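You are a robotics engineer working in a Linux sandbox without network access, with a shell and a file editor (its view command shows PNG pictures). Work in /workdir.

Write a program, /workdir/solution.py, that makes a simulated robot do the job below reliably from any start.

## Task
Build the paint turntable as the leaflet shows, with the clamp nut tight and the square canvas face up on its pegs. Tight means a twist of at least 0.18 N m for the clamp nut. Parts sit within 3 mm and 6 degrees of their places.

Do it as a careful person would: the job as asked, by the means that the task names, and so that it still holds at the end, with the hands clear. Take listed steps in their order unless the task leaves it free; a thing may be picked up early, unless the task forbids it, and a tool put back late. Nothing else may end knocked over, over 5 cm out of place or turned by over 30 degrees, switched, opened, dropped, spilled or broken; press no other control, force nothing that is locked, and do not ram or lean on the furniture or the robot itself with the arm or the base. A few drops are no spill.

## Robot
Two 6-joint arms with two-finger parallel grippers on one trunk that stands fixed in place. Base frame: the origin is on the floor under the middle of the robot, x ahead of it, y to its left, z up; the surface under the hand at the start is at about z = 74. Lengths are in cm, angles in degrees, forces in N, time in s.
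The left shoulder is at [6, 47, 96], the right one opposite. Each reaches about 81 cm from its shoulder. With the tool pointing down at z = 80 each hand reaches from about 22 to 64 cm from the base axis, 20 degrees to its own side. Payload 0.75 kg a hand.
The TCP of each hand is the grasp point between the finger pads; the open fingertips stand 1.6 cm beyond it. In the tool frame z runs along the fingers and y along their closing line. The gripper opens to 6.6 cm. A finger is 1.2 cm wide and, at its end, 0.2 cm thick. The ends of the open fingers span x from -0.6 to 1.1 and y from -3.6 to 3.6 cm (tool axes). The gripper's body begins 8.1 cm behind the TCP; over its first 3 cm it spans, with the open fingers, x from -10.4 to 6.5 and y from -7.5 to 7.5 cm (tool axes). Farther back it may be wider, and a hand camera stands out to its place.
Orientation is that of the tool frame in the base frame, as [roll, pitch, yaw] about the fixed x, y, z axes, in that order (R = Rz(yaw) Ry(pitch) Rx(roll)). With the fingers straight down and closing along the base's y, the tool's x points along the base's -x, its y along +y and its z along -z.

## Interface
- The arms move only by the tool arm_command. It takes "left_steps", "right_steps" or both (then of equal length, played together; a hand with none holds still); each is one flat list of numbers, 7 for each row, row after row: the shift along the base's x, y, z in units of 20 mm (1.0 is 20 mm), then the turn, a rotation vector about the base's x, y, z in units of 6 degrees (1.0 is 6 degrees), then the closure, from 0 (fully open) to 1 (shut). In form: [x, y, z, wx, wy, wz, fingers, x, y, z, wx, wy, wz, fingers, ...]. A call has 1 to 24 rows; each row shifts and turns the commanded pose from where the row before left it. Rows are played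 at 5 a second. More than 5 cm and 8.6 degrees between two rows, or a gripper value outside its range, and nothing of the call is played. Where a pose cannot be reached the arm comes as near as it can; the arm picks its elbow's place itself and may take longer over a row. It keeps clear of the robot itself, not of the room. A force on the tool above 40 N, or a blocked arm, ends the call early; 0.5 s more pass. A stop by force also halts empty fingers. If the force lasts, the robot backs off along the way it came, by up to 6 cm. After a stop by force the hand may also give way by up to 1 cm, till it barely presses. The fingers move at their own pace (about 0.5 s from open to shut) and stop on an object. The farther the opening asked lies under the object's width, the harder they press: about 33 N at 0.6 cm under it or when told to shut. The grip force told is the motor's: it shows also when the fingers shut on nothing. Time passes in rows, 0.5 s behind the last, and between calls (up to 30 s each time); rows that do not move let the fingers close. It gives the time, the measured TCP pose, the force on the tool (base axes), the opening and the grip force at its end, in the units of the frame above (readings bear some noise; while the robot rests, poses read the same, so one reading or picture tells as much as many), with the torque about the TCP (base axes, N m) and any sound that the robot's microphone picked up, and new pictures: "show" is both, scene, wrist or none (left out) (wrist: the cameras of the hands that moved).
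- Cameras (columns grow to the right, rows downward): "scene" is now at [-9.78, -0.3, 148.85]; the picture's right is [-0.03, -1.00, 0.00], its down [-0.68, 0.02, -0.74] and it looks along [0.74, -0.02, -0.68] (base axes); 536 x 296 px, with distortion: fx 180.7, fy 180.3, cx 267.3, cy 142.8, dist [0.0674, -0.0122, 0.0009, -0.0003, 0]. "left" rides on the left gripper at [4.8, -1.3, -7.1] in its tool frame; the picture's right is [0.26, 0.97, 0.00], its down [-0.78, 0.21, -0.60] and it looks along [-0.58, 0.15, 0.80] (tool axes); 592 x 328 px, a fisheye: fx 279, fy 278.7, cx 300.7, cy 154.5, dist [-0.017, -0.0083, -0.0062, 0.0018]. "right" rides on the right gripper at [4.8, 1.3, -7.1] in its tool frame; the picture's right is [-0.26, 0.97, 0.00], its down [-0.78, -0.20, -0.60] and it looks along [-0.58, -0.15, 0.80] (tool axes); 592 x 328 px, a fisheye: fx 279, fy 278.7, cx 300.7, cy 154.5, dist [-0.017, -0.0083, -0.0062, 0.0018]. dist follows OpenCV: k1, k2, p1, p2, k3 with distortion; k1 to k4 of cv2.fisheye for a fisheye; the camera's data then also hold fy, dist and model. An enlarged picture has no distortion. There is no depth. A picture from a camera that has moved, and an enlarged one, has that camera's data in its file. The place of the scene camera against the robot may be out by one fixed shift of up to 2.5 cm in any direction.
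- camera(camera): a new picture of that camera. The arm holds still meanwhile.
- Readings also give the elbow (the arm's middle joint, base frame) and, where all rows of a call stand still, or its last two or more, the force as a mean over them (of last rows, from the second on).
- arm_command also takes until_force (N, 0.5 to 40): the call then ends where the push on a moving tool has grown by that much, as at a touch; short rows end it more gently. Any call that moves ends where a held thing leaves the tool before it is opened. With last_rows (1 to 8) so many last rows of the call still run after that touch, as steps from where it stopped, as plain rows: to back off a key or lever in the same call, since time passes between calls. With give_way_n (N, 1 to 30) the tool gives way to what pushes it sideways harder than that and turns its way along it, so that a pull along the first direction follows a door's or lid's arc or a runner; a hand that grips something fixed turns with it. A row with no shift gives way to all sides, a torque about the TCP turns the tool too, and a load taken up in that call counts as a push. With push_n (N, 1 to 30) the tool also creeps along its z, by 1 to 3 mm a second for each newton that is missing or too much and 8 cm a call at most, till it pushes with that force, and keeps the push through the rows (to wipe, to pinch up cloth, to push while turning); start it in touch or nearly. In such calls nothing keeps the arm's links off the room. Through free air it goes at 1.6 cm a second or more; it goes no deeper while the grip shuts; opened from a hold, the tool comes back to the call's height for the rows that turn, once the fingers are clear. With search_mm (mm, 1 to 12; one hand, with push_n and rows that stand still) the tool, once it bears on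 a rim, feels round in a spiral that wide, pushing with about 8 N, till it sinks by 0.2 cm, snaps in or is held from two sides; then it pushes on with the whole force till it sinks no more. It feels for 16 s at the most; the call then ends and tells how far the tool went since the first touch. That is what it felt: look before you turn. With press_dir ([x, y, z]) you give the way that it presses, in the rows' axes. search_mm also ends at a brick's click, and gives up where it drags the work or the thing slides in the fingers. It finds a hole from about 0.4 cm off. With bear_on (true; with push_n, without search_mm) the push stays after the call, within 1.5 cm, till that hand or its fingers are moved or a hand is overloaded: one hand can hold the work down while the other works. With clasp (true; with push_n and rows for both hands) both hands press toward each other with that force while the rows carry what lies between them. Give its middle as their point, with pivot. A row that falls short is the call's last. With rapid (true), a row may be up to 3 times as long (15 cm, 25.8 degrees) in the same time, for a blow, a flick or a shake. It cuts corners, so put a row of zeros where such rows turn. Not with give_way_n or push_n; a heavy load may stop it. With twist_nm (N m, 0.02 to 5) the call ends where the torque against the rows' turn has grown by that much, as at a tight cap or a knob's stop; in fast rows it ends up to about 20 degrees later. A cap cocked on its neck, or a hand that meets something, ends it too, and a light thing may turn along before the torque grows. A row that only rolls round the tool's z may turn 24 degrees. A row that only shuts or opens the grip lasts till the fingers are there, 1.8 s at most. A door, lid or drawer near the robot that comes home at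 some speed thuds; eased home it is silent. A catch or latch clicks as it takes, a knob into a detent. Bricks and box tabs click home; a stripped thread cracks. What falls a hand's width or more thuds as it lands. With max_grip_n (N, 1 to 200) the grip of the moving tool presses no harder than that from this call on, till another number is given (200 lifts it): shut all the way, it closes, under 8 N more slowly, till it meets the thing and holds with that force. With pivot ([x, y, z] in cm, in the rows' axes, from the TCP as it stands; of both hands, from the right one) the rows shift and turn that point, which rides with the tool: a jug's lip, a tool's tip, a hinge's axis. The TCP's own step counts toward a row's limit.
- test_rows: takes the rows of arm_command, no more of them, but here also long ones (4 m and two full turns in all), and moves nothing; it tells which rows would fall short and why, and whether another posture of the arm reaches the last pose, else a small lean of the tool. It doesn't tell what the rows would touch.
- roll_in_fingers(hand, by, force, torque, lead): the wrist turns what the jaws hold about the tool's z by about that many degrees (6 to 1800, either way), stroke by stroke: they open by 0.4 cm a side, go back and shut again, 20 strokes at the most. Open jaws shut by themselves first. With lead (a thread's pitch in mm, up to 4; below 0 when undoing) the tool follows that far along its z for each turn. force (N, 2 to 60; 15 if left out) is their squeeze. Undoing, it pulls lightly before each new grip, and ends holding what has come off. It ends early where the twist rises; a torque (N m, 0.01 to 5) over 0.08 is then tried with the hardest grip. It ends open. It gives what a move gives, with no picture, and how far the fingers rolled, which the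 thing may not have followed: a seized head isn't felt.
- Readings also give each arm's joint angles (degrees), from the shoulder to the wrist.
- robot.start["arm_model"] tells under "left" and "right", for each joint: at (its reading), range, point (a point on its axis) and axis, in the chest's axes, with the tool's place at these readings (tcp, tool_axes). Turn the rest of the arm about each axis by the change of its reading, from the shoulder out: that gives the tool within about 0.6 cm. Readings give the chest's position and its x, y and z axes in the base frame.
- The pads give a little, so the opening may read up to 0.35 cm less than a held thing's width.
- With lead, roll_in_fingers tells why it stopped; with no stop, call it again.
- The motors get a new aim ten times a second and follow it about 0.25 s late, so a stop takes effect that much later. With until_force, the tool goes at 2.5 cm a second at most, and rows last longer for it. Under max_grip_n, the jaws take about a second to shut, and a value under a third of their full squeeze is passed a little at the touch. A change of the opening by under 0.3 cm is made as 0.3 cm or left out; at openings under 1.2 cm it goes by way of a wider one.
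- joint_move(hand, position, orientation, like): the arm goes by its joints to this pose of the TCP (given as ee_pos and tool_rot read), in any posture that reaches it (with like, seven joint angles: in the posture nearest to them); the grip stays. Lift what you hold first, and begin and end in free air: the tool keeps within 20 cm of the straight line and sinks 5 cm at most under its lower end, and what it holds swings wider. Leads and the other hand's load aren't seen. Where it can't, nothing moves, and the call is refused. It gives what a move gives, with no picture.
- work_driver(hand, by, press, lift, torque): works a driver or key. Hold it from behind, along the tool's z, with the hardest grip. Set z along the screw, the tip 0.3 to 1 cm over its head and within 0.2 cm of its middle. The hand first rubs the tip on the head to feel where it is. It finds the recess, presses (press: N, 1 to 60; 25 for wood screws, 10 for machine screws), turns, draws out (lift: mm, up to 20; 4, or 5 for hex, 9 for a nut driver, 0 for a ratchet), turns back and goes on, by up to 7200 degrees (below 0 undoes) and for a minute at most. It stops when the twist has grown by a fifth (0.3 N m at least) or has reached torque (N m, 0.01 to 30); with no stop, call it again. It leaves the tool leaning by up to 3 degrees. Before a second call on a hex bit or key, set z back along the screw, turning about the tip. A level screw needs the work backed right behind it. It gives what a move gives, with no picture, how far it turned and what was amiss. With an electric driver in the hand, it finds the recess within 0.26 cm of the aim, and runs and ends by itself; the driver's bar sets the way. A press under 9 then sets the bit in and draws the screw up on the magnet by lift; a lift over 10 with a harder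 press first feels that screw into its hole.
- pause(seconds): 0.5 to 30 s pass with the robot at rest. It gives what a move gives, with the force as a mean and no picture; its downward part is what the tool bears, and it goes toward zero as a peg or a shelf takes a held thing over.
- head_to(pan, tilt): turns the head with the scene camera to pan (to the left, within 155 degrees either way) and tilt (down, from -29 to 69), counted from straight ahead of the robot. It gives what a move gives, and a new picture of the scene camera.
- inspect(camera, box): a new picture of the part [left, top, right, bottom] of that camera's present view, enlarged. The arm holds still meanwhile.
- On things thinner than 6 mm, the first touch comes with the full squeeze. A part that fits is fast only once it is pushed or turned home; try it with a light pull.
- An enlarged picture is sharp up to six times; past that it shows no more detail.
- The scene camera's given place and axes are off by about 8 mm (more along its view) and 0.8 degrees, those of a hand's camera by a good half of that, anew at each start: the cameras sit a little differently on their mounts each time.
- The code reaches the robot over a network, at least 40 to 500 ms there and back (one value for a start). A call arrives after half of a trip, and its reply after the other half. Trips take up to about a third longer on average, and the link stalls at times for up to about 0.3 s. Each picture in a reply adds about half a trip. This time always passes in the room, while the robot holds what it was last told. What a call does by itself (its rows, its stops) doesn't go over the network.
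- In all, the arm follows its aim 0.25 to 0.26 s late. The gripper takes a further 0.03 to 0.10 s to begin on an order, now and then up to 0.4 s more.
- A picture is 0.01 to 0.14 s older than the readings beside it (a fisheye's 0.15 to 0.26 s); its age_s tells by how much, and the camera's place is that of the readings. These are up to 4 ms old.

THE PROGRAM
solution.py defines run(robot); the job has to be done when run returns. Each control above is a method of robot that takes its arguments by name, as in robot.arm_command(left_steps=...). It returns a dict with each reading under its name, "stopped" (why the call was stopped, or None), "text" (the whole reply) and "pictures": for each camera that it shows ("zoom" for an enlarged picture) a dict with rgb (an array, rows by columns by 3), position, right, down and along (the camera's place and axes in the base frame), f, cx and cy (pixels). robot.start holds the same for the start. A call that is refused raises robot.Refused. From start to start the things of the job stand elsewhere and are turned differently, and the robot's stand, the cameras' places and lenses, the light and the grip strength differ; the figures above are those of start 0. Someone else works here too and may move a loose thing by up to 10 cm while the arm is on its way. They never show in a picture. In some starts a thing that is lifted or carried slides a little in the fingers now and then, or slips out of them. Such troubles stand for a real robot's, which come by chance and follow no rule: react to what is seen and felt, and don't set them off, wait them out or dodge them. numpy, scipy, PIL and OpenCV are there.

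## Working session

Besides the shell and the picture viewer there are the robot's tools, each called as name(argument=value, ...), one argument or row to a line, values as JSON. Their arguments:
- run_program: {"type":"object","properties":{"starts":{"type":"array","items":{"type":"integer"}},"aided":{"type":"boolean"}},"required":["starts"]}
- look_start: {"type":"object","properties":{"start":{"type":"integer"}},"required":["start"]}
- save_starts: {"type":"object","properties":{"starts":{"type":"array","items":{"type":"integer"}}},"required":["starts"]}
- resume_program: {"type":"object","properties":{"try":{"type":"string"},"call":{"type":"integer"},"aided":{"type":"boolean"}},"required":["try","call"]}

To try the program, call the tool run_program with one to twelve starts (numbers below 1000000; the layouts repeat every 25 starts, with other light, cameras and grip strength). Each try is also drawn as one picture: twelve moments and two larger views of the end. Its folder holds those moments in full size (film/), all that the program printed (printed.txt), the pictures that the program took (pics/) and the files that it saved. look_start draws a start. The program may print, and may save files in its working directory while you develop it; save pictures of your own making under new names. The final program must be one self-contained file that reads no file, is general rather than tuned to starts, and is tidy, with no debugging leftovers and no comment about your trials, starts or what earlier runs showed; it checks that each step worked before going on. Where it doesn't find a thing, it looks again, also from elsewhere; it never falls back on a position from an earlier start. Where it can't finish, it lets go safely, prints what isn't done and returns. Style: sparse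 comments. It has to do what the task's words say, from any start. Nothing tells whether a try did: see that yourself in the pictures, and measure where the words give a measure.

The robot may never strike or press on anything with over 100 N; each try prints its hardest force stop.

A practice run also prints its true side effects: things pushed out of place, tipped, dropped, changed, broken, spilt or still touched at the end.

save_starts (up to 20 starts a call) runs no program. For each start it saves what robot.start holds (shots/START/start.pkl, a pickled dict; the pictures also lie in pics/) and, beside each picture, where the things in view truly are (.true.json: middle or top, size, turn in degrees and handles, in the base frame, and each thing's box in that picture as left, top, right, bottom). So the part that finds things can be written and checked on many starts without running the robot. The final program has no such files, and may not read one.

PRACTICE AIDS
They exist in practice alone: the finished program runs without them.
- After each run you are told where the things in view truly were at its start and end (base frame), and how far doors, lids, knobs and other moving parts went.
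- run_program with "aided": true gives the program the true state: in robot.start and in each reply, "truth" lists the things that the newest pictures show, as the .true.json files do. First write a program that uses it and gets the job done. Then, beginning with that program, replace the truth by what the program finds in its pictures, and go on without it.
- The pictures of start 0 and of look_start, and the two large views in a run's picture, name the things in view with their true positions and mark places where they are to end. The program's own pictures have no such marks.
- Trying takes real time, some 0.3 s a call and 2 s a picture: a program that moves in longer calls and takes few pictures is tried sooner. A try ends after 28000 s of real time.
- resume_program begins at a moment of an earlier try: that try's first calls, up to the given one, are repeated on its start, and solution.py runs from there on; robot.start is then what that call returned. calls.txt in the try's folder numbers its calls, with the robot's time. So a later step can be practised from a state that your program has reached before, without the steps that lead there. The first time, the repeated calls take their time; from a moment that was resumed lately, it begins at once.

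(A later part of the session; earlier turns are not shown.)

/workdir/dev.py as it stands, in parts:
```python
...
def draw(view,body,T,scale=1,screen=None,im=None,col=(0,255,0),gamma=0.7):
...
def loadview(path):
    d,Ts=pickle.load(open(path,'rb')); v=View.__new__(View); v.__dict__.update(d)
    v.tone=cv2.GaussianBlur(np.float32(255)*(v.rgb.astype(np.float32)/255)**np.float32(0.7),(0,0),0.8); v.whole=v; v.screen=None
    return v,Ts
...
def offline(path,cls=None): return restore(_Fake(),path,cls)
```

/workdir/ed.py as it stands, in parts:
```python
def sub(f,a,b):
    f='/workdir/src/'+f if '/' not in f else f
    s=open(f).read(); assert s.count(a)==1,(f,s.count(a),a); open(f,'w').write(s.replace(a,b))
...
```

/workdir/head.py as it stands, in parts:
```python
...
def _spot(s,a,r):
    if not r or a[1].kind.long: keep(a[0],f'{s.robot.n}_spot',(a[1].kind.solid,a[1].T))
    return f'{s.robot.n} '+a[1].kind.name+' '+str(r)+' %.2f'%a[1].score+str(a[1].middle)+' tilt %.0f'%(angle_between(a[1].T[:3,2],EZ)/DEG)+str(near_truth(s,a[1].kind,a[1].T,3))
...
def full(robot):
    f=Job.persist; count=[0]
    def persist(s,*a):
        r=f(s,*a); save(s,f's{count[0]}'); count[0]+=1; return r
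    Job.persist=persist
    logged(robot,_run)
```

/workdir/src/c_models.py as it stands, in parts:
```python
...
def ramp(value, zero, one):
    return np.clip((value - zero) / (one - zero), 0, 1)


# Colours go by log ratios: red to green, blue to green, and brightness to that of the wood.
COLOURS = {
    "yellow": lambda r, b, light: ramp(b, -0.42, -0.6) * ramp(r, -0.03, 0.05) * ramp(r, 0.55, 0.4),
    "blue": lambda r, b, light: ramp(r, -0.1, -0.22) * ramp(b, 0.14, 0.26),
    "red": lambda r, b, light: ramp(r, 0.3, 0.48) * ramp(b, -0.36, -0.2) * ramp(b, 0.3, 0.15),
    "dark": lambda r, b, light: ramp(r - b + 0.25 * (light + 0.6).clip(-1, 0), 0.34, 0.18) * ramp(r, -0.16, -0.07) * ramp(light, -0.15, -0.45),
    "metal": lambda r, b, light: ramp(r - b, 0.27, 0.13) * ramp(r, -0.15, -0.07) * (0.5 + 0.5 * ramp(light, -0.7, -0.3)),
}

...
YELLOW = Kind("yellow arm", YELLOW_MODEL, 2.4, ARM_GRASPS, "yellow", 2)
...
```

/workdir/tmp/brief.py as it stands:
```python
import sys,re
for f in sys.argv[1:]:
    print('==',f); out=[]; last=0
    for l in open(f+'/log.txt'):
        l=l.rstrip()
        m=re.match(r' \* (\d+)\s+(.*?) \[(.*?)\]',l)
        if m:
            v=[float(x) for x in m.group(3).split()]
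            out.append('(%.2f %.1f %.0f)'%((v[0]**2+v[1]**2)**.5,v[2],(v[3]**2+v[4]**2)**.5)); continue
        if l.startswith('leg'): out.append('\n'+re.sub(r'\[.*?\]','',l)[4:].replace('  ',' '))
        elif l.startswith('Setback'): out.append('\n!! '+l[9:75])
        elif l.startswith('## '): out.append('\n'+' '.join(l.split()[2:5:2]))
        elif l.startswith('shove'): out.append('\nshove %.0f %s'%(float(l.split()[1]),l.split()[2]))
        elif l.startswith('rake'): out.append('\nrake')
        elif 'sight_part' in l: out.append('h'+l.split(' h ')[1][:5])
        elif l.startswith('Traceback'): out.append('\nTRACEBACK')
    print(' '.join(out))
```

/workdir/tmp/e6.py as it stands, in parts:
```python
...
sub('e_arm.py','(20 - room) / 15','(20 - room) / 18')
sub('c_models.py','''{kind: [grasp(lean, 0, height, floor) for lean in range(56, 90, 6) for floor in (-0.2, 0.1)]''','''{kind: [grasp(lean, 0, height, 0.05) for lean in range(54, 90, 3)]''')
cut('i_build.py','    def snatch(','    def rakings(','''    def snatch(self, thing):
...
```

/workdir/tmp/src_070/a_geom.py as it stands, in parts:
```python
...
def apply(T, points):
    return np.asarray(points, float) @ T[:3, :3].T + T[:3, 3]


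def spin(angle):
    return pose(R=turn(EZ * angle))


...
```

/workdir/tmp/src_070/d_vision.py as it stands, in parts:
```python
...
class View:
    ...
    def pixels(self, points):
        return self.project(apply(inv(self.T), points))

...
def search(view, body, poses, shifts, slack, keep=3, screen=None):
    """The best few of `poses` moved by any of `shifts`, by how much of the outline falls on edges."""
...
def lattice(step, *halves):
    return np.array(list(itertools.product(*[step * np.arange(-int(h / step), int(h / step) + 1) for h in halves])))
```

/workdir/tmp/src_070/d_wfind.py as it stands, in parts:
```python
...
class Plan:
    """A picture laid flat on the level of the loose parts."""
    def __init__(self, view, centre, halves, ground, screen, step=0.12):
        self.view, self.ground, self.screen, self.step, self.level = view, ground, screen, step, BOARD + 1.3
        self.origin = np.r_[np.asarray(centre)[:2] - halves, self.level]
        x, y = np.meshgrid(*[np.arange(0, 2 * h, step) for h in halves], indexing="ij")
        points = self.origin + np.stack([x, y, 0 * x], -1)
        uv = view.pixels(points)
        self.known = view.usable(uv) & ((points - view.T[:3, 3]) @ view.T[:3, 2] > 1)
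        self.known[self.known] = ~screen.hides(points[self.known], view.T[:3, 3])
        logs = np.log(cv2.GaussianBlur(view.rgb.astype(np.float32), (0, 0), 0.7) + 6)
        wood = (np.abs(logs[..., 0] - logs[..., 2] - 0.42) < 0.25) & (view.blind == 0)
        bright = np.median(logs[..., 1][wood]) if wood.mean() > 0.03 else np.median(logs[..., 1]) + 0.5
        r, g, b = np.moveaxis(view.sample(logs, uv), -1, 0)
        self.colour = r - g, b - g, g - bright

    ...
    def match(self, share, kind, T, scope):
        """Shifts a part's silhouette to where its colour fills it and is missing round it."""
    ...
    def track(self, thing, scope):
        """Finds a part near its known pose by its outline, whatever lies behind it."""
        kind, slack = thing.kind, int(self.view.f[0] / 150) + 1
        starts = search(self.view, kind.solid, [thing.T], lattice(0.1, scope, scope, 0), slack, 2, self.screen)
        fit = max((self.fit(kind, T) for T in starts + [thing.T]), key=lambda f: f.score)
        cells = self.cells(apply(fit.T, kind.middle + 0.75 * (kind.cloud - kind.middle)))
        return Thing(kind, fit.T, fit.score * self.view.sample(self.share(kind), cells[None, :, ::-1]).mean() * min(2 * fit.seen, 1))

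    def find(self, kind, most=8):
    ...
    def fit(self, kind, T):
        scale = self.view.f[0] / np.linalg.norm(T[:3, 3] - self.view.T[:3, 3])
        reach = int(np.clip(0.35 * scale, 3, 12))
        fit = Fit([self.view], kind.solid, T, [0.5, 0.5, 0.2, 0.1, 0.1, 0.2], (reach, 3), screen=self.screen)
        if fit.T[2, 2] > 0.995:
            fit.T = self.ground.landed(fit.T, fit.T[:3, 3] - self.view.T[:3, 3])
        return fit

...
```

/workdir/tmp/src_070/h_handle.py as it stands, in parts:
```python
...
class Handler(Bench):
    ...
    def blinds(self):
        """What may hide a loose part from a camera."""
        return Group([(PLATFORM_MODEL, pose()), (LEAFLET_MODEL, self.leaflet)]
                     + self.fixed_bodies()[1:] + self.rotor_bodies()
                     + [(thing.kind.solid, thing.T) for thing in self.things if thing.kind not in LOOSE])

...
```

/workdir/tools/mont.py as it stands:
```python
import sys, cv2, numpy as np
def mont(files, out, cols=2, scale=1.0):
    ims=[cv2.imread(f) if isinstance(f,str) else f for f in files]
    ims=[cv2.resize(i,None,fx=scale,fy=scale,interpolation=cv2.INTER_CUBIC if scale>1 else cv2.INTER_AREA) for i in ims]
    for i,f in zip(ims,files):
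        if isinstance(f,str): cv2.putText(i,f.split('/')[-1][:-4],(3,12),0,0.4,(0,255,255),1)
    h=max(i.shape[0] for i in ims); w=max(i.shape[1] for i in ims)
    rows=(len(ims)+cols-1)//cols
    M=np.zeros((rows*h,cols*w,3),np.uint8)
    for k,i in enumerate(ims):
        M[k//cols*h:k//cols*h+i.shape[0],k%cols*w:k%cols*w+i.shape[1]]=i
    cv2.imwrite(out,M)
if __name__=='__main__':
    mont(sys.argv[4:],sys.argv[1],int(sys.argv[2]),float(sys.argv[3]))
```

```bash
cd /workdir && python tmp/brief.py runs/070_start18 | cut -c1-260; grep -h "washer \[" runs/067_start*/log.txt runs/067_start*/printed.txt 2>/dev/null | grep '^ \*' | cut -c1-120 | head -30
```

```text
== runs/070_start18

s0 54 
thrust bearing left lean 26 True 0.0  (0.44 4.3 0) (0.04 3.2 0) (0.09 2.6 1) h2.51  h2.47  h-0.03 
s1 122 
hub left lean 34 True 0.0  
!! the left arm was stopped: stopped in row 6 (left hand): the held t 
hub left lean 34 True 0.0  (0.46 3.3 0) (0.09 2.2 1) (0.03 0.6 1) h0.10  
s2 192 
yellow arm left lean 18 True 0.0  
!! the left arm was stopped: stopped in row 6 (left hand): the held t 
yellow arm left lean 18 True 0.0  (0.21 4.6 1) (0.20 1.5 1) (0.04 1.1 2) (0.10 1.6 1) (0.09 0.1 1) h-0.01 
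s3 287 
blue arm left lean 26 True 90.0  
shove 90 left 
blue arm left lean 26 True 0.0  (0.32 4.1 1) (0.31 1.3 2) (0.05 0.0 1) h-0.00 
s4 339 
washer left lean 26 True 0.0  
!! the fingers missed the washer 
washer left lean 25 True 0.0  
!! the washer is not where it was 
washer left lean 34 True 0.0  
!! the fingers missed the washer 
washer left lean 50 True 0.0  
washer left  
washer left lean 34 True 0.0  (0.34 2.8 1) (0.09 2.1 0) (0.03 1.3 31) 
!! the left arm cannot reach that far 
washer left lean 34 True 0.0  (0.30 3.1 1) (0.08 2.1 1) (0.04 0.7 15) 
!! the left arm was stopped: stopped in row 3 (left hand): the held t h0.06  
s5 540 
clamp nut left lean 34 True 0.0  (0.21 2.7 0) (0.02 1.5 1) (0.12 1.1 2) (0.15 1.6 1) (0.09 1.1 1) (0.13 1.5 1) (0.14 1.2 1) (0.04 1.6 1) (0.03 1.2 1) (0.02 1.2 1) (0.16 1.1 1) (0.05 1.4 1) (0.12 1.2 1) (0.02 1.6 1) (0.23 0.9 0) h0.89  h0.79  h0.58  h0.35  h0.2
s6 780 
peg left lean 18 True 0.0  (0.59 2.3 1) (0.06 1.5 0) (0.02 0.5 2) h-0.08 
peg left lean 26 True 0.0  (0.22 3.0 0) (0.16 1.3 0) (0.12 0.3 1) h0.12  
peg left lean 18 True -90.0  
shove -90 right 
peg left lean 10 True 0.0  (0.26 2.6 0) (0.04 1.4 0) (0.02 0.4 2) h-0.06 
peg left lean 11 True -90.0  
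shove -90 right 
peg left lean 10 True 0.0  (0.43 2.6 0) (0.02 1.6 0) (0.04 0.4 1) h-0.06 
shove -13 right 
s7 925 
canvas right lean 81 True 0.0  (0.25 3.9 0) (0.08 1.4 1) (0.05 0.1 1) 
s8 970 
wall right lean 22 True 0.0  (0.34 3.4 1) (0.05 0.6 0) (0.08 -0.1 0) 
s9 996 
wall right lean 0 True 0.0  (0.86 5.8 3) (0.06 3.2 0) (0.10 1.5 1) 
s10 1033 
wall right lean 25 True 0.0  (0.38 3.1 3) (0.09 0.8 0) (0.03 -0.1 1) 
s11 1065 
wall right lean 0 True 0.0  (0.59 5.6 1) (0.02 3.2 0) (0.08 1.7 0) 
s12 1107 
s13 1109 
s14 1115
 * 328  washer [ 0.01 -0.08  2.94 -0.79  0.17 -0.  ] 0.56 gap 2.42 [([45.8, -3.9, 84.7], 55.0, 1)]
 * 333  washer [-0.02  0.07  2.12 -0.16 -0.02 -0.  ] 0.57 gap 2.42 [([45.7, -3.8, 83.8], 55.0, 1)]
 * 346  washer [-0.04  0.05  1.55 -1.59 -0.65 -0.02] 0.63 gap 2.42 [([45.7, -3.8, 83.3], 56.0, 1)]
 * 350  washer [ 0.08 -0.03  2.06 -0.11 -0.44 -0.01] 0.57 gap 2.42 [([45.9, -3.9, 83.8], 56.0, 1)]
 * 363  washer [ 0.03 -0.    1.47  0.03  0.15  0.  ] 0.52 gap 2.42 [([45.8, -3.9, 83.2], 56.0, 1)]
 * 366  washer [-0.04 -0.07  2.15 -0.34 -0.71 -0.01] 0.60 gap 2.42 [([45.7, -3.9, 83.9], 56.0, 1)]
 * 386  washer [-0.03  0.08  0.35 -1.57 -0.31 -0.03] 0.63 gap 2.61 [([45.7, -3.9, 82.0], 57.0, 1)]
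 * 319  washer [ 0.08 -0.15  3.7  -1.03 -0.6  -0.01] 0.65 gap 2.42 [([46.1, -9.0, 85.3], 114.0, 0)]
 * 323  washer [ 0.04  0.    2.    0.03 -0.29 -0.  ] 0.64 gap 2.42 [([45.9, -9.0, 83.7], 114.0, 1)]
 * 335  washer [-0.    0.02  0.06  0.8  -0.35 -0.01] 0.64 gap 2.63 [([45.9, -9.0, 81.7], 114.0, 1)]
 * 324  washer [ 0.04  0.14  3.27  0.01 -0.   -0.  ] 0.63 gap 2.41 [([50.8, -3.8, 84.9], -133.0, 1)]
 * 327  washer [-0.    0.02  1.73 -0.07  0.35  0.  ] 0.65 gap 2.41 [([50.8, -3.9, 83.4], -133.0, 1)]
 * 335  washer [-0.07  0.03  0.2   0.67  0.74 -0.  ] 0.64 gap 2.63 [([50.7, -3.9, 81.8], -133.0, 0)]
 * 323  washer [-0.62 -0.36  3.11 -0.34  0.06  0.  ] 0.71 gap 2.41 [([45.1, -4.3, 84.9], -168.0, 2)]
 * 329  washer [ 0.03  0.09  2.2  -0.86  0.33  0.01] 0.72 gap 2.41 [([45.8, -3.8, 84.0], -169.0, 2)]
 * 336  washer [ 0.08 -0.06  1.31 -1.71 -0.21 -0.  ] 0.77 gap 2.41 [([45.8, -4.0, 83.1], -169.0, 1)]
 * 340  washer [ 0.15  0.02  2.13 -0.    0.31  0.  ] 0.74 gap 2.41 [([45.9, -4.0, 84.0], -169.0, 2)]
 * 349  washer [ 0.01 -0.01  1.52 -0.69  0.49  0.01] 0.75 gap 2.41 [([45.7, -3.9, 83.3], -169.0, 2)]
 * 357  washer [ 0.07 -0.09  1.99 -0.42  0.57  0.  ] 0.72 gap 2.41 [([45.8, -3.9, 83.8], -170.0, 2)]
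 * 369  washer [-0.   -0.04  1.44 -0.63  0.02  0.  ] 0.73 gap 2.41 [([45.7, -3.9, 83.2], -170.0, 2)]
 * 373  washer [ 0.09 -0.    2.05 -0.49 -0.24 -0.  ] 0.73 gap 2.41 [([45.8, -3.9, 83.8], -170.0, 2)]
 * 393  washer [-0.04  0.03  0.08  0.52  0.7   0.01] 0.69 gap 2.7 [([45.8, -3.9, 81.7], -170.0, 1)]
```

```bash
cd /workdir && grep "washer \[" runs/070_start*/log.txt | grep ': \*' | cut -c10-125 | head -50; grep -n "SOFT\|fingers(" tmp/src_070/i_build.py | head; grep -n "def insert" -A28 runs/067_start0/solution.py | head -5; awk '/checkpoint s4/,/checkpoint s5/' runs/070_start18/log.txt | grep -v "check_base\|check_rotor\|witness \|left sees\|survey" | cut -c1-170 | head -40
```

```text
start10/log.txt: * 394  washer [-0.05  0.01  3.34  0.06 -0.75  0.  ] 0.73 gap 2.67 [ 46.16 -14.15  84.99] [([45.7, -
start10/log.txt: * 397  washer [-0.09 -0.03  1.97 -0.63  0.1  -0.  ] 0.73 gap 2.67 [ 46.1  -14.19  83.59] [([45.7, -
start10/log.txt: * 408  washer [-0.04 -0.04  0.64  2.21 -5.41  0.01] 0.70 gap 2.72 [ 46.11 -14.19  82.29] [([45.7, -
start13/log.txt: * 479  washer [ 0.09  0.21  3.48 -2.66  0.77 -0.01] 0.69 gap 2.58 [51.83 -4.23 85.39] [([50.9, -3.8
start13/log.txt: * 483  washer [ 0.04 -0.04  2.15 -0.49  0.1  -0.  ] 0.68 gap 2.58 [51.76 -4.52 84.03] [([50.9, -4.1
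start13/log.txt: * 498  washer [-0.15  0.1   0.71 -0.02  0.82  0.01] 0.69 gap 2.58 [51.52 -4.33 82.6 ] [([50.7, -3.9
start17/log.txt: * 332  washer [-0.23 -0.39  3.25 -1.42 -0.03 -0.01] 0.63 gap 2.64 [45.86 -9.25 85.18] [([45.5, -9.2
start17/log.txt: * 335  washer [-0.04 -0.12  2.39 -0.97 -0.64 -0.01] 0.61 gap 2.64 [46.16 -9.05 84.29] [([45.8, -9.0
start17/log.txt: * 353  washer [-0.01  0.1   1.61 -6.08 -4.14 -0.03] 0.67 gap 2.67 [46.09 -8.73 83.55] [([45.7, -8.7
start17/log.txt: * 395  washer [-0.3   0.19  3.37 -1.06 -0.21 -0.01] 0.69 gap 2.67 [45.9  -8.63 85.35] [([45.4, -8.7
start17/log.txt: * 400  washer [ 0.08 -0.06  2.1  -0.27 -0.19 -0.  ] 0.68 gap 2.67 [46.25 -8.84 84.1 ] [([45.8, -8.9
start17/log.txt: * 413  washer [  0.08  -0.02   0.8   -7.69 -12.67  -0.13] 0.68 gap 2.7 [46.13 -8.78 82.77] [([45.8,
start18/log.txt: * 452  washer [-0.23  0.25  2.82  1.02  0.19 -0.  ] 0.72 gap 2.69 [45.22 -4.13 84.69] [([45.5, -3.7
start18/log.txt: * 455  washer [-0.02 -0.09  2.07  0.16 -0.34  0.  ] 0.71 gap 2.69 [45.4  -4.48 83.95] [([45.7, -4.0
start18/log.txt: * 466  washer [ -0.03   0.     1.32 -16.39 -26.33   0.  ] 0.53 gap 2.76 [45.33 -4.36 83.14] [([45.8
start18/log.txt: * 501  washer [-0.24  0.18  3.06  0.58  0.11  0.  ] 0.72 gap 2.66 [45.15 -4.2  84.91] [([45.5, -3.8
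start18/log.txt: * 505  washer [ 0.07 -0.04  2.15 -0.21 -0.79  0.  ] 0.72 gap 2.66 [45.47 -4.46 84.02] [([45.8, -4.0
start18/log.txt: * 522  washer [  0.04  -0.01   0.71  -6.14 -13.26   0.05] 0.75 gap 2.71 [45.33 -4.34 82.59] [([45.8
start2/log.txt: * 406  washer [-0.04 -0.3   3.4  -1.37 -0.93 -0.01] 0.75 gap 2.63 [56.67 -3.86 85.29] [([55.7, -4.2,
start2/log.txt: * 409  washer [ 0.06 -0.03  2.22 -0.03  0.2   0.  ] 0.74 gap 2.66 [56.8  -3.61 84.09] [([55.8, -4.0,
start2/log.txt: * 422  washer [ 0.1  -0.02  1.54 -0.97 -0.14 -0.  ] 0.75 gap 2.66 [56.81 -3.62 83.39] [([55.9, -4.0,
start2/log.txt: * 425  washer [ 0.04 -0.11  2.3  -0.23  0.5  -0.  ] 0.72 gap 2.66 [56.73 -3.69 84.16] [([55.8, -4.0,
start2/log.txt: * 450  washer [ 0.24 -0.12  1.52 -3.58 -4.48 -0.03] 0.75 gap 2.66 [56.86 -3.61 83.42] [([55.9, -4.0,
start2/log.txt: * 459  washer [ 0.08  0.08  2.46 -0.12 -0.42 -0.  ] 0.71 gap 2.66 [56.81 -3.47 84.3 ] [([55.9, -3.8,
start2/log.txt: * 467  washer [ 0.05 -0.06  1.59 -0.65 -0.41 -0.  ] 0.72 gap 2.66 [56.74 -3.58 83.44] [([55.8, -3.9,
start2/log.txt: * 472  washer [ 0.03  0.    2.22 -0.36 -0.03 -0.  ] 0.72 gap 2.66 [56.76 -3.56 84.11] [([55.8, -3.9,
start2/log.txt: * 482  washer [-0.09  0.15  1.6   0.03 -0.31 -0.  ] 0.72 gap 2.66 [56.61 -3.38 83.47] [([55.7, -3.7,
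start2/log.txt: * 485  washer [ 0.   -0.08  2.12 -0.6  -0.48 -0.  ] 0.72 gap 2.66 [56.72 -3.62 83.96] [([55.8, -4.0,
start2/log.txt: * 509  washer [-0.1   0.08  1.5  -7.07 -6.94 -0.06] 0.71 gap 2.69 [56.5  -3.4  83.35] [([55.7, -3.8,
start2/log.txt: * 543  washer [ 0.31 -0.29  3.13 -1.43 -1.06 -0.01] 0.74 gap 2.66 [56.97 -3.78 85.01] [([56.0, -4.1,
start2/log.txt: * 550  washer [-0.02 -0.03  1.75  0.18  0.43  0.  ] 0.75 gap 2.66 [56.61 -3.54 83.58] [([55.7, -3.9,
start2/log.txt: * 558  washer [ -0.02   0.03   1.33 -12.41 -15.13  -0.07] 0.76 gap 2.72 [56.62 -3.46 83.2 ] [([55.8,
start2/log.txt: * 611  washer [ 0.22  0.03  3.36  1.2  -0.75 -0.01] 0.72 gap 2.63 [56.97 -3.74 85.15] [([55.9, -4.0,
start2/log.txt: * 614  washer [-0.11 -0.04  1.84  0.73  0.38  0.  ] 0.73 gap 2.63 [56.68 -3.73 83.56] [([55.6, -4.0,
start2/log.txt: * 625  washer [-0.    0.03  0.77  0.96 -0.94 -0.  ] 0.65 gap 2.69 [56.75 -3.75 82.49] [([55.8, -3.9,
start6/log.txt: * 477  washer [-0.04 -0.    3.14  0.15  0.1   0.  ] 0.56 gap 2.67 [45.64 -3.73 84.98] [([45.8, -3.9,
start6/log.txt: * 481  washer [ 0.03 -0.04  2.13  0.23  0.3   0.  ] 0.61 gap 2.67 [45.7  -3.79 83.98] [([45.9, -3.9,
start6/log.txt: * 500  washer [ 0.04 -0.14  1.59 -0.56 -0.19 -0.  ] 0.63 gap 2.7 [45.68 -3.84 83.41] [([45.8, -4.0, 
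start6/log.txt: * 504  washer [ 0.11 -0.05  2.09 -0.27 -0.09 -0.  ] 0.61 gap 2.7 [45.74 -3.77 83.95] [([45.9, -3.9, 
start6/log.txt: * 514  washer [-0.06 -0.03  1.56 -1.26 -0.16 -0.01] 0.62 gap 2.7 [45.59 -3.83 83.41] [([45.8, -4.0, 
start6/log.txt: * 519  washer [ 0.08  0.01  2.   -0.12 -0.07 -0.  ] 0.60 gap 2.7 [45.74 -3.74 83.87] [([45.9, -3.9, 
start6/log.txt: * 538  washer [-0.05 -0.03  0.51 -5.96 -1.   -0.06] 0.66 gap 2.75 [45.55 -3.7  82.38] [([45.7, -4.0,
231:            hand.fingers(0, LIGHT_GRIP)
319:            hand.fingers(OPENING)
## checkpoint s4 call 339 clock 556.2
leg washer left [-0.34  0.    1.9 ] lean 26 True 0.0 [45.32 -4.42 81.55]
   spot 342 washer True 0.49[44.17 33.11 75.22] tilt 0[] 0.3s
   spot 342 peg True 0.62[43.41 32.48 76.93] tilt 6[([43.6, 32.4, 77.0], 119.0, 0)] 0.2s
   spot 344 washer False 0.49[44.17 33.11 75.22] tilt 0[] 0.3s
   spot 345 washer True 0.35[44.12 33.46 74.7 ] tilt 13[] 0.2s
Setback: the fingers missed the washer
leg washer left [-0.34  0.    1.9 ] lean 25 True 0.0 [45.28 -4.32 81.27]
   spot 369 washer True 0.48[44.15 33.12 75.22] tilt 0[] 0.7s
   spot 369 peg True 0.63[43.38 32.45 76.96] tilt 4[([43.6, 32.4, 77.0], 119.0, 0)] 0.7s
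   spot 372 washer False 0.48[44.15 33.12 75.22] tilt 0[] 0.3s
   spot 373 washer False 0.48[44.15 33.12 75.22] tilt 0[] 0.6s
Setback: the washer is not where it was
leg washer left [-0.47  0.    1.86] lean 34 True 0.0 [45.27 -4.34 81.25]
   spot 389 washer True 0.48[62.55 31.61 75.23] tilt 0[] 0.4s
   spot 389 peg True 0.44[61.08 31.12 76.97] tilt 2[([61.2, 31.3, 77.0], -81.0, 0)] 0.4s
   spot 391 washer False 0.48[62.55 31.61 75.23] tilt 0[] 0.4s
   spot 392 washer True 0.34[62.15 31.98 74.97] tilt 16[] 0.5s
Setback: the fingers missed the washer
leg washer left [-0.76  0.    1.69] lean 50 True 0.0 [45.27 -4.36 81.28]
   spot 417 washer True 0.80[62.69 18.16 75.11] tilt 39[([63.0, 18.5, 75.1], -68.0, 39)] 0.4s
   pick 417 False 5.2s
route inf 2
snatch washer [ inf  inf  inf  inf  inf  inf  inf  inf  inf  inf  inf 2.49 2.22 2.06 1.95 1.93 2.44 2.57 2.65 2.76 3.1  3.48 3.9 ]
leg washer left [-0.85  0.    1.38]
   spot 420 washer True 0.79[62.69 18.14 75.13] tilt 39[([63.0, 18.5, 75.1], -68.0, 39)] 0.4s
   spot 422 washer True 0.71[62.7  18.08 75.16] tilt 39[([63.0, 18.5, 75.1], -68.0, 39)] 0.2s
   pick 427 True gap 2.35 score 0.54 crooked False [ 0.06 -0.05  0.07 -0.1   1.08  0.03] 16.2s
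set aside 2.1752020431018417 [[ 1.    0.    0.   39.8 ]
 [ 0.    0.98 -0.17  6.19]
 [ 0.    0.17  0.98 76.34]
 [ 0.    0.    0.    1.  ]]
leg washer left [-0.47  0.    1.86] lean 34 True 0.0 [45.27 -4.36 81.28]
   spot 440 washer True 0.80[39.87  6.09 76.42] tilt 0[([40.8, 6.4, 76.3], -150.0, 0)] 0.3s
   spot 442 washer True 0.82[39.87  6.03 76.42] tilt 0[([40.8, 6.4, 76.3], -150.0, 0)] 0.2s
   pick 447 True gap 2.38 score 0.65 crooked False [-0.08 -0.18  0.14  0.26 -0.71 -0.19] 13.2s
 * 452  washer [-0.23  0.25  2.82  1.02  0.19 -0.  ] 0.72 gap 2.69 [45.22 -4.13 84.69] [([45.5, -3.7, 84.5], -63.0, 2)]
 * 455  washer [-0.02 -0.09  2.07  0.16 -0.34  0.  ] 0.71 gap 2.69 [45.4  -4.48 83.95] [([45.7, -4.0, 83.8], -63.0, 1)]
 * 466  washer [ -0.03   0.     1.32 -16.39 -26.33   0.  ] 0.53 gap 2.76 [45.33 -4.36 83.14] [([45.8, -4.0, 82.9], -73.0, 34)]
Setback: the left arm cannot reach that far
```

```bash
cd /workdir && cat > tmp/a6.py <<'E'
import re,glob,collections,numpy as np
D=collections.defaultdict(list)
for f in glob.glob('runs/070_start*/log.txt')+glob.glob('runs/067_start*/printed.txt'):
    lastn=None
    for l in open(f):
        m=re.match(r'\s+spot (\d+) (.*?) (True|False) ([\d.]+)\[(.*?)\] tilt (\d+)\[(.*)\] ',l)
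        if not m: continue
        n=m.group(1); firstone=n!=lastn; lastn=n
        if m.group(3)=='True' and firstone: D[m.group(2),bool(m.group(7))].append(float(m.group(4)))
        elif firstone: D[m.group(2),'miss',bool(m.group(7))].append(f[5:16]+':'+n)
for k in sorted(D,key=str):
    v=D[k]
    print(k,len(v),np.sort(v)[:9] if len(k)==2 else v[:8], np.median(v) if len(k)==2 else '')
E
python tmp/a6.py; sed -n 1,169p src/b_solid.py | grep -n "def \|class "
```

```text
('blue arm', True) 16 [0.34 0.65 0.65 0.77 0.79 0.84 0.84 0.84 0.85] 0.845
('canvas', True) 8 [0.81 0.82 0.83 0.83 0.84 0.85 0.87 0.88] 0.835
('clamp nut', True) 16 [0.53 0.68 0.7  0.7  0.71 0.72 0.72 0.73 0.74] 0.735
('hub', True) 16 [0.36 0.36 0.45 0.51 0.55 0.58 0.59 0.6  0.61] 0.605
('peg', True) 38 [0.66 0.68 0.7  0.7  0.71 0.72 0.73 0.73 0.75] 0.79
('thrust bearing', True) 22 [0.54 0.55 0.59 0.6  0.61 0.61 0.63 0.64 0.64] 0.66
('wall', True) 32 [0.56 0.59 0.62 0.62 0.64 0.66 0.66 0.76 0.78] 0.835
('washer', 'miss', False) 11 ['070_start17:486', '070_start17:517', '070_start17:550', '070_start17:551', '070_start17:570', '070_start17:591', '070_start17:596', '070_start18:344'] 
('washer', False) 22 [0.26 0.27 0.28 0.32 0.34 0.34 0.35 0.37 0.42] 0.45
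('washer', True) 29 [0.71 0.72 0.72 0.72 0.75 0.76 0.76 0.76 0.77] 0.8
('yellow arm', 'miss', True) 2 ['070_start13:221', '070_start13:239'] 
('yellow arm', False) 2 [0.28 0.37] 0.325
('yellow arm', True) 19 [0.3  0.58 0.63 0.65 0.71 0.74 0.78 0.79 0.85] 0.87
3:def segment(a, b, step):
9:def circle(centre, radius, step):
15:def loop(corners, step):
19:def moved(T, edges):
23:def slab(start, way, lo, hi):
29:class Block:
30:    def __init__(self, a, b):
34:    def edges(self, eye, step):
38:    def hides(self, points, eye):
42:    def distance(self, points):
47:class Round:
50:    def __init__(self, z0, z1, radius, top_radius=None, bore=0.0, chamfer=0.0):
54:    def edges(self, eye, step):
63:    def hides(self, points, eye):
76:    def distance(self, points):
82:class Hull:
85:    def __init__(self, corners, sharp=False):
89:    def edges(self, eye, step):
97:    def hides(self, points, eye):
103:    def distance(self, points):
107:class Solid:
110:    def __init__(self, pieces, marks=(), step=0.15):
115:    def edges(self, eye):
119:    def hides(self, points, eye):
125:    def distance(self, points):
132:    def cloud(self, step):
136:class Squashed:
139:    def __init__(self, solid, share):
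142:    def edges(self, eye):
146:class Group:
149:    def __init__(self, members):
152:    def edges(self, eye):
159:    def hides(self, points, eye):
166:    def distance(self, points):
```

```bash
cd /workdir && python tools/mont.py tmp/m.jpg 2 1 runs/070_start13/dbg_221_spot.jpg runs/070_start13/dbg_239_spot.jpg runs/070_start13/dbg_255_spot.jpg runs/070_start13/dbg_257_spot.jpg && python - <<'E'
from dev import *
for n in (221,255):
    v,Ts=loadview(f'runs/070_start13/view_{n}_spot.pkl')
    P=apply(Ts[0],[(x,0.8,1.18) for x in (-8,-5,-3,3,5,8)]); uv=v.pixels(P).astype(int)
    print(n,[tuple(v.rgb[min(max(b,0),327),min(max(a,0),591)]) for a,b in uv])
    P=apply(Ts[0],[(x,3,0) for x in (-8,-5,-3,3,5,8)]); uv=v.pixels(P).astype(int)
    print('  wood',[tuple(int(c) for c in v.rgb[min(max(b,0),327),min(max(a,0),591)]) for a,b in uv])
E
```

```text
221 [(np.uint8(252), np.uint8(252), np.uint8(203)), (np.uint8(254), np.uint8(229), np.uint8(181)), (np.uint8(255), np.uint8(220), np.uint8(86)), (np.uint8(255), np.uint8(255), np.uint8(199)), (np.uint8(255), np.uint8(255), np.uint8(204)), (np.uint8(255), np.uint8(255), np.uint8(174))]
  wood [(255, 254, 221), (255, 255, 222), (249, 250, 217), (255, 255, 220), (255, 250, 201), (228, 198, 157)]
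255 [(np.uint8(255), np.uint8(218), np.uint8(151)), (np.uint8(255), np.uint8(255), np.uint8(137)), (np.uint8(252), np.uint8(252), np.uint8(130)), (np.uint8(255), np.uint8(255), np.uint8(101)), (np.uint8(255), np.uint8(255), np.uint8(91)), (np.uint8(255), np.uint8(240), np.uint8(79))]
  wood [(255, 255, 230), (255, 254, 204), (255, 255, 228), (253, 251, 201), (255, 249, 201), (255, 231, 183)]
```

View /workdir/tmp/m.jpg

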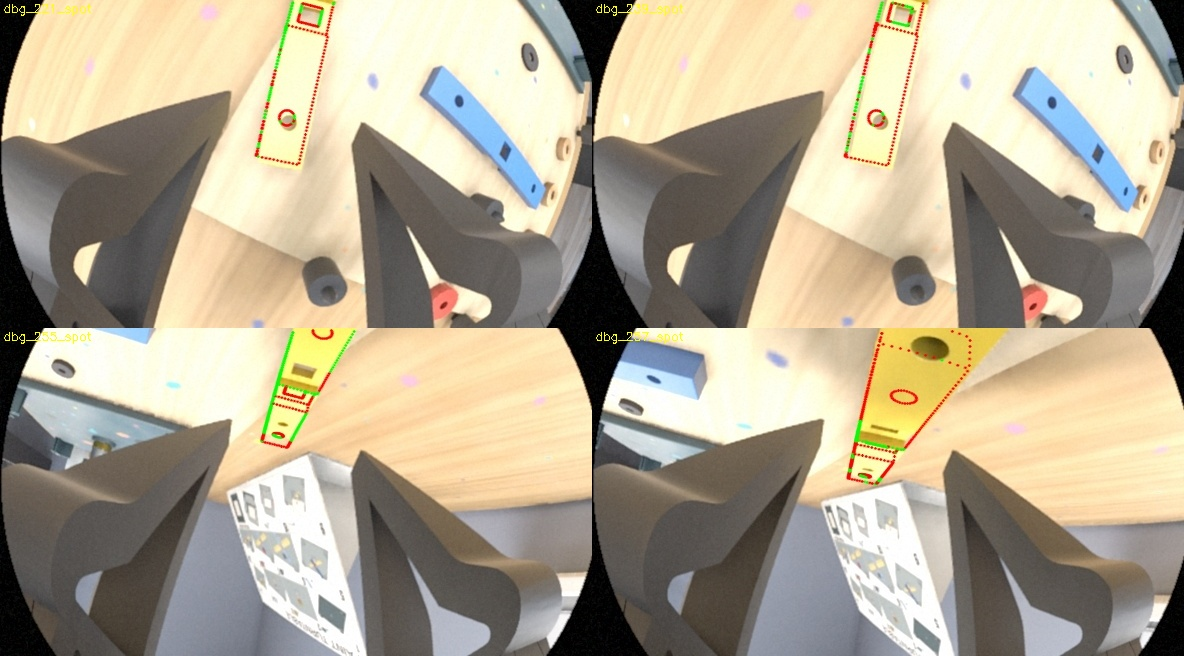

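```bash
cd /workdir && python - <<'E'
from ed import *
sub('c_models.py','''# Colours go by log ratios: red to green, blue to green, and brightness to that of the wood.
COLOURS = {
    "yellow": lambda r, b, light: ramp(b, -0.42, -0.6) * ramp(r, -0.03, 0.05) * ramp(r, 0.55, 0.4),
    "blue": lambda r, b, light: ramp(r, -0.1, -0.22) * ramp(b, 0.14, 0.26),
    "red": lambda r, b, light: ramp(r, 0.3, 0.48) * ramp(b, -0.36, -0.2) * ramp(b, 0.3, 0.15),
    "dark": lambda r, b, light: ramp(r - b + 0.25 * (light + 0.6).clip(-1, 0), 0.34, 0.18) * ramp(r, -0.16, -0.07) * ramp(light, -0.15, -0.45),
    "metal": lambda r, b, light: ramp(r - b, 0.27, 0.13) * ramp(r, -0.15, -0.07) * (0.5 + 0.5 * ramp(light, -0.7, -0.3)),
}''','''# Colours go by log ratios (red to green, blue to green, brightness to that of the wood) and by the glare that washes them out.
COLOURS = {
    "yellow": lambda r, b, light, glare: ramp(b - 0.28 * glare, -0.42, -0.6) * ramp(r + 0.1 * glare, -0.03, 0.05) * ramp(r, 0.55, 0.4),
    "blue": lambda r, b, light, glare: ramp(r - 0.05 * glare, -0.1, -0.22) * ramp(b + 0.25 * glare, 0.14, 0.26),
    "red": lambda r, b, light, glare: ramp(r, 0.3, 0.48) * ramp(b, -0.36, -0.2) * ramp(b, 0.3, 0.15),
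    "dark": lambda r, b, light, glare: (ramp(r - b + 0.25 * (light + 0.6).clip(-1, 0), 0.34, 0.18) * ramp(r, -0.16, -0.07)
                                        * ramp(light, -0.15, -0.45)),
    "metal": lambda r, b, light, glare: (ramp(r - b + 0.15 * glare, 0.27, 0.13) * ramp(r, -0.15, -0.07)
                                         * (0.5 + 0.5 * ramp(light, -0.7, -0.3))),
}''')
sub('d_wfind.py','self.colour = r - g, b - g, g - bright','self.colour = r - g, b - g, g - bright, ramp(np.exp(g), 240, 258)')
sub('d_wfind.py','''        starts = search(self.view, kind.solid, [thing.T], lattice(0.1, scope, scope, 0), slack, 2, self.screen)
''','''        starts = search(self.view, kind.solid, [thing.T], lattice(0.1, scope, scope, 0), slack, 2, self.screen)
        if kind.long:
            shifts = lattice(0.15, 4, scope, 0) @ thing.T[:3, :3].T
            starts += search(self.view, kind.solid, [thing.T @ spin(a * DEG) for a in (-3, 0, 3)], shifts, slack, 4, self.screen)
''')
E
cat > tmp/a7.py <<'E'
from dev import *
b=offline('runs/070_start13/state_s2.pkl',Job)
ims=[]
for n in (221,239,255,257):
    v,Ts=loadview(f'runs/070_start13/view_{n}_spot.pkl')
    th=[t for t in b.things if t.kind is YELLOW][0]; th.T=Ts[0]
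    plan=Plan(v,th.middle,np.full(2,14.3),b.ground,b.blinds(),0.12)
    t=plan.track(th,0.8); f=plan.find(YELLOW,4)
    print(n,th.middle,'track %.2f'%t.score,t.middle,plan.fit(YELLOW,t.T).score,[(round(x.score,2),x.middle) for x in f])
    ims.append(draw(v,YELLOW.solid,t.T))
cv2.imwrite('tmp/m.jpg',np.vstack([np.hstack(ims[:2]),np.hstack(ims[2:])]))
E
PYTHONPATH=. python tmp/a7.py; grep -m3 "spot 2[25]" runs/070_start13/log.txt | cut -c1-200; grep -m1 "survey" runs/070_start13/log.txt
```

```text
   spot 221 yellow arm False 0.77[67.8  26.17 75.46] tilt 1[([66.8, 26.7, 75.5], -72.0, 0)] 0.3s
   spot 221 yellow arm False 0.77[67.8  26.17 75.46] tilt 1[([66.8, 26.7, 75.5], -72.0, 0)] 0.4s
   spot 255 yellow arm True 0.28[68.45 23.5  75.57] tilt 1[] 0.7s
   survey wash[49.7 15.3 75.2]0.82 thru[43.2 14.7 75.5]0.79 clam[47.9 38.8 75.6]0.71 peg[35.2 14.9 77. ]0.71 peg[51.1 30.8 77. ]0.67 peg[42.3 40.7 76.1]0.67 peg[59.9 39.4 77. ]0.65 hub[44.6 32.7 77.5]0.60 blue[50.5 25.7 75.4]0.56 yell[69.3 26.1 75.2]0.37 29.4sTraceback (most recent call last):
  File "/workdir/tmp/a7.py", line 1, in <module>
    from dev import *
  File "/workdir/dev.py", line 3, in <module>
    for _f in sorted(glob.glob('/workdir/src/*.py')): exec(compile(open(_f).read(),_f,'exec'),_ns)
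                                                      ~~~~^^^^^^^^^^^^^^^^^^^^^^^^^^^^^^^^^^^^^^^^
  File "/workdir/src/a_geom.py", line 6, in <module>
    import cv2
ModuleNotFoundError: No module named 'cv2'
```

View /workdir/tmp/m.jpg

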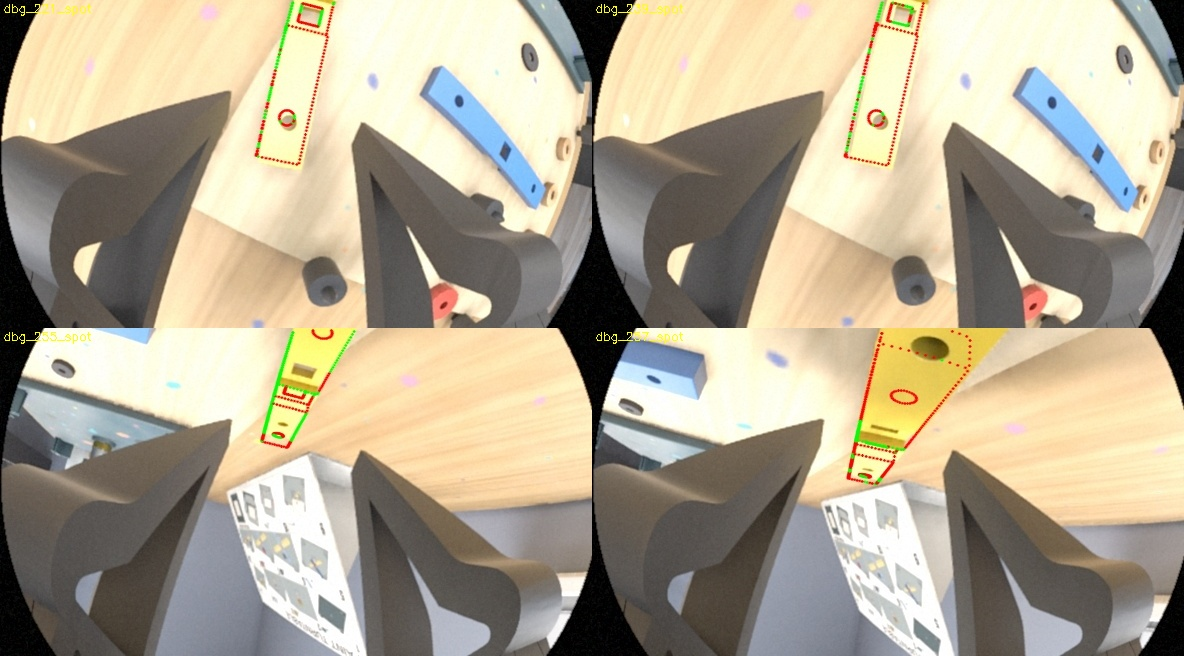

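```bash
cd /workdir && echo $PYTHONPATH; python - < tmp/a7.py
```

```text
221 [67.8  26.17 75.46] track 0.57 [67.69 26.34 75.57] 0.842806419116421 [(np.float64(0.32), array([67.69, 26.34, 75.57]))]
239 [67.97 26.34 75.57] track 0.57 [67.68 26.35 75.57] 0.8428698241231121 [(np.float64(0.33), array([67.68, 26.35, 75.57]))]
255 [68.45 23.5  75.57] track 0.75 [67.71 25.88 75.57] 0.8759857534685671 [(np.float64(0.44), array([67.89, 25.3 , 75.57]))]
257 [68.59 23.26 75.57] track 0.85 [67.85 25.62 75.57] 0.8651078327808787 [(np.float64(0.48), array([68.09, 24.95, 75.57]))]
```

View /workdir/tmp/m.jpg

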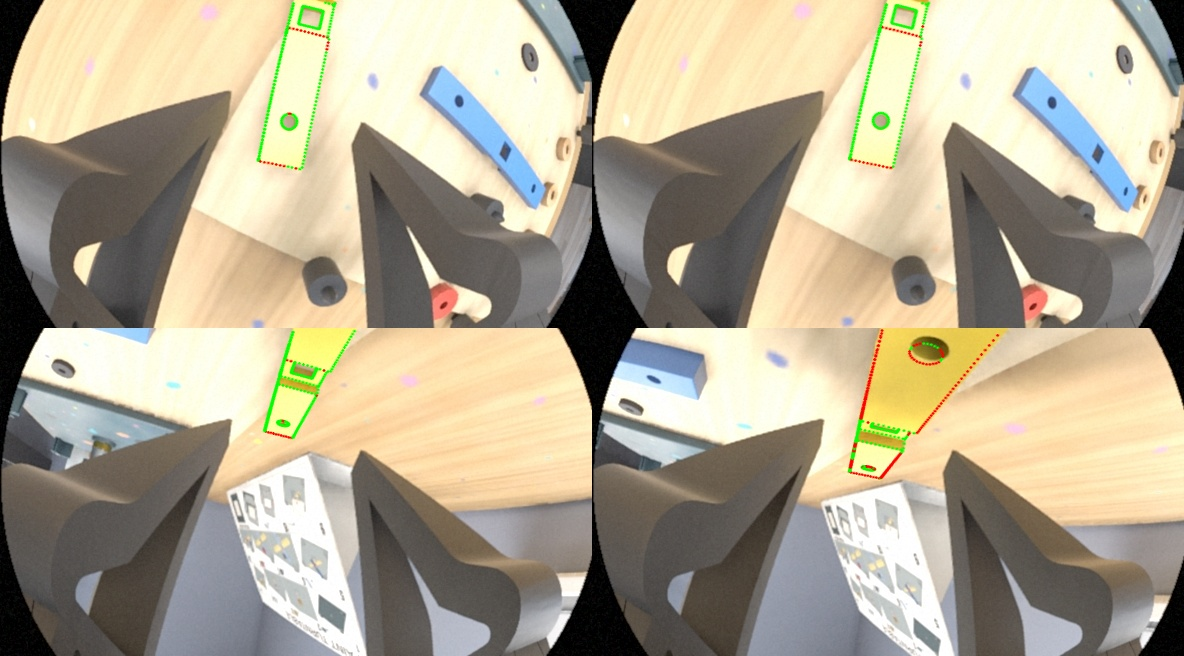

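```bash
cd /workdir && sed -n 324,338p runs/067_start1/calls.txt | cut -c1-200; grep -n "washer \[" runs/067_start1/printed.txt | grep '\*' | cut -c1-100
```

```text
324 527.5 s arm_command
325 529.0 s arm_command
326 530.5 s arm_command
327 532.0 s arm_command
328 533.5 s arm_command
329 535.0 s arm_command
330 536.5 s arm_command
331 537.9 s arm_command
332 539.4 s arm_command
333 540.9 s arm_command
334 541.0 s camera
335 541.3 s inspect
336 543.6 s arm_command
337 545.7 s arm_command
338 545.9 s camera
60: * 319  washer [ 0.08 -0.15  3.7  -1.03 -0.6  -0.01] 0.65 gap 2.42 [([46.1, -9.0, 85.3], 114.0, 0
61: * 323  washer [ 0.04  0.    2.    0.03 -0.29 -0.  ] 0.64 gap 2.42 [([45.9, -9.0, 83.7], 114.0, 1
62: * 335  washer [-0.    0.02  0.06  0.8  -0.35 -0.01] 0.64 gap 2.63 [([45.9, -9.0, 81.7], 114.0, 1
```

```bash
cd /workdir && cat > tmp/a8.py <<'E'
import re,glob,sys
for f in sorted(glob.glob(sys.argv[1]+'/log.txt')):
    last=None; pend=None; out=[]
    for l in open(f):
        m=re.match(r'\s+check_rotor ([\d.]+)\[(.*?)\]',l)
        if m:
            h=float(m.group(2).split()[5])
            if pend: out.append('%s%.0f:%+.0f'%(pend[1][0],pend[0],((h-last-pend[0]+45)%90-45)*(1 if pend[0]>0 else -1))); pend=None
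            last=h
        if l.startswith('shove'): pend=float(l.split()[1]),l.split()[2]
    print(f[5:16],' '.join(out))
E
python tmp/a8.py 'runs/070_start*'
```

```text
070_start10 r90:+0 r45:+1 r-100:-1 r-81:+2 r-74:+3
070_start13 
070_start17 r45:-2 r40:+1 r40:+0
070_start18 l90:+2 r-90:+2 r-90:+1 r-13:-0
070_start2/ l90:+3 r45:+3 l90:+3 r15:-6 r6:-1
070_start6/ l90:+1 r90:+3 l90:+1
```

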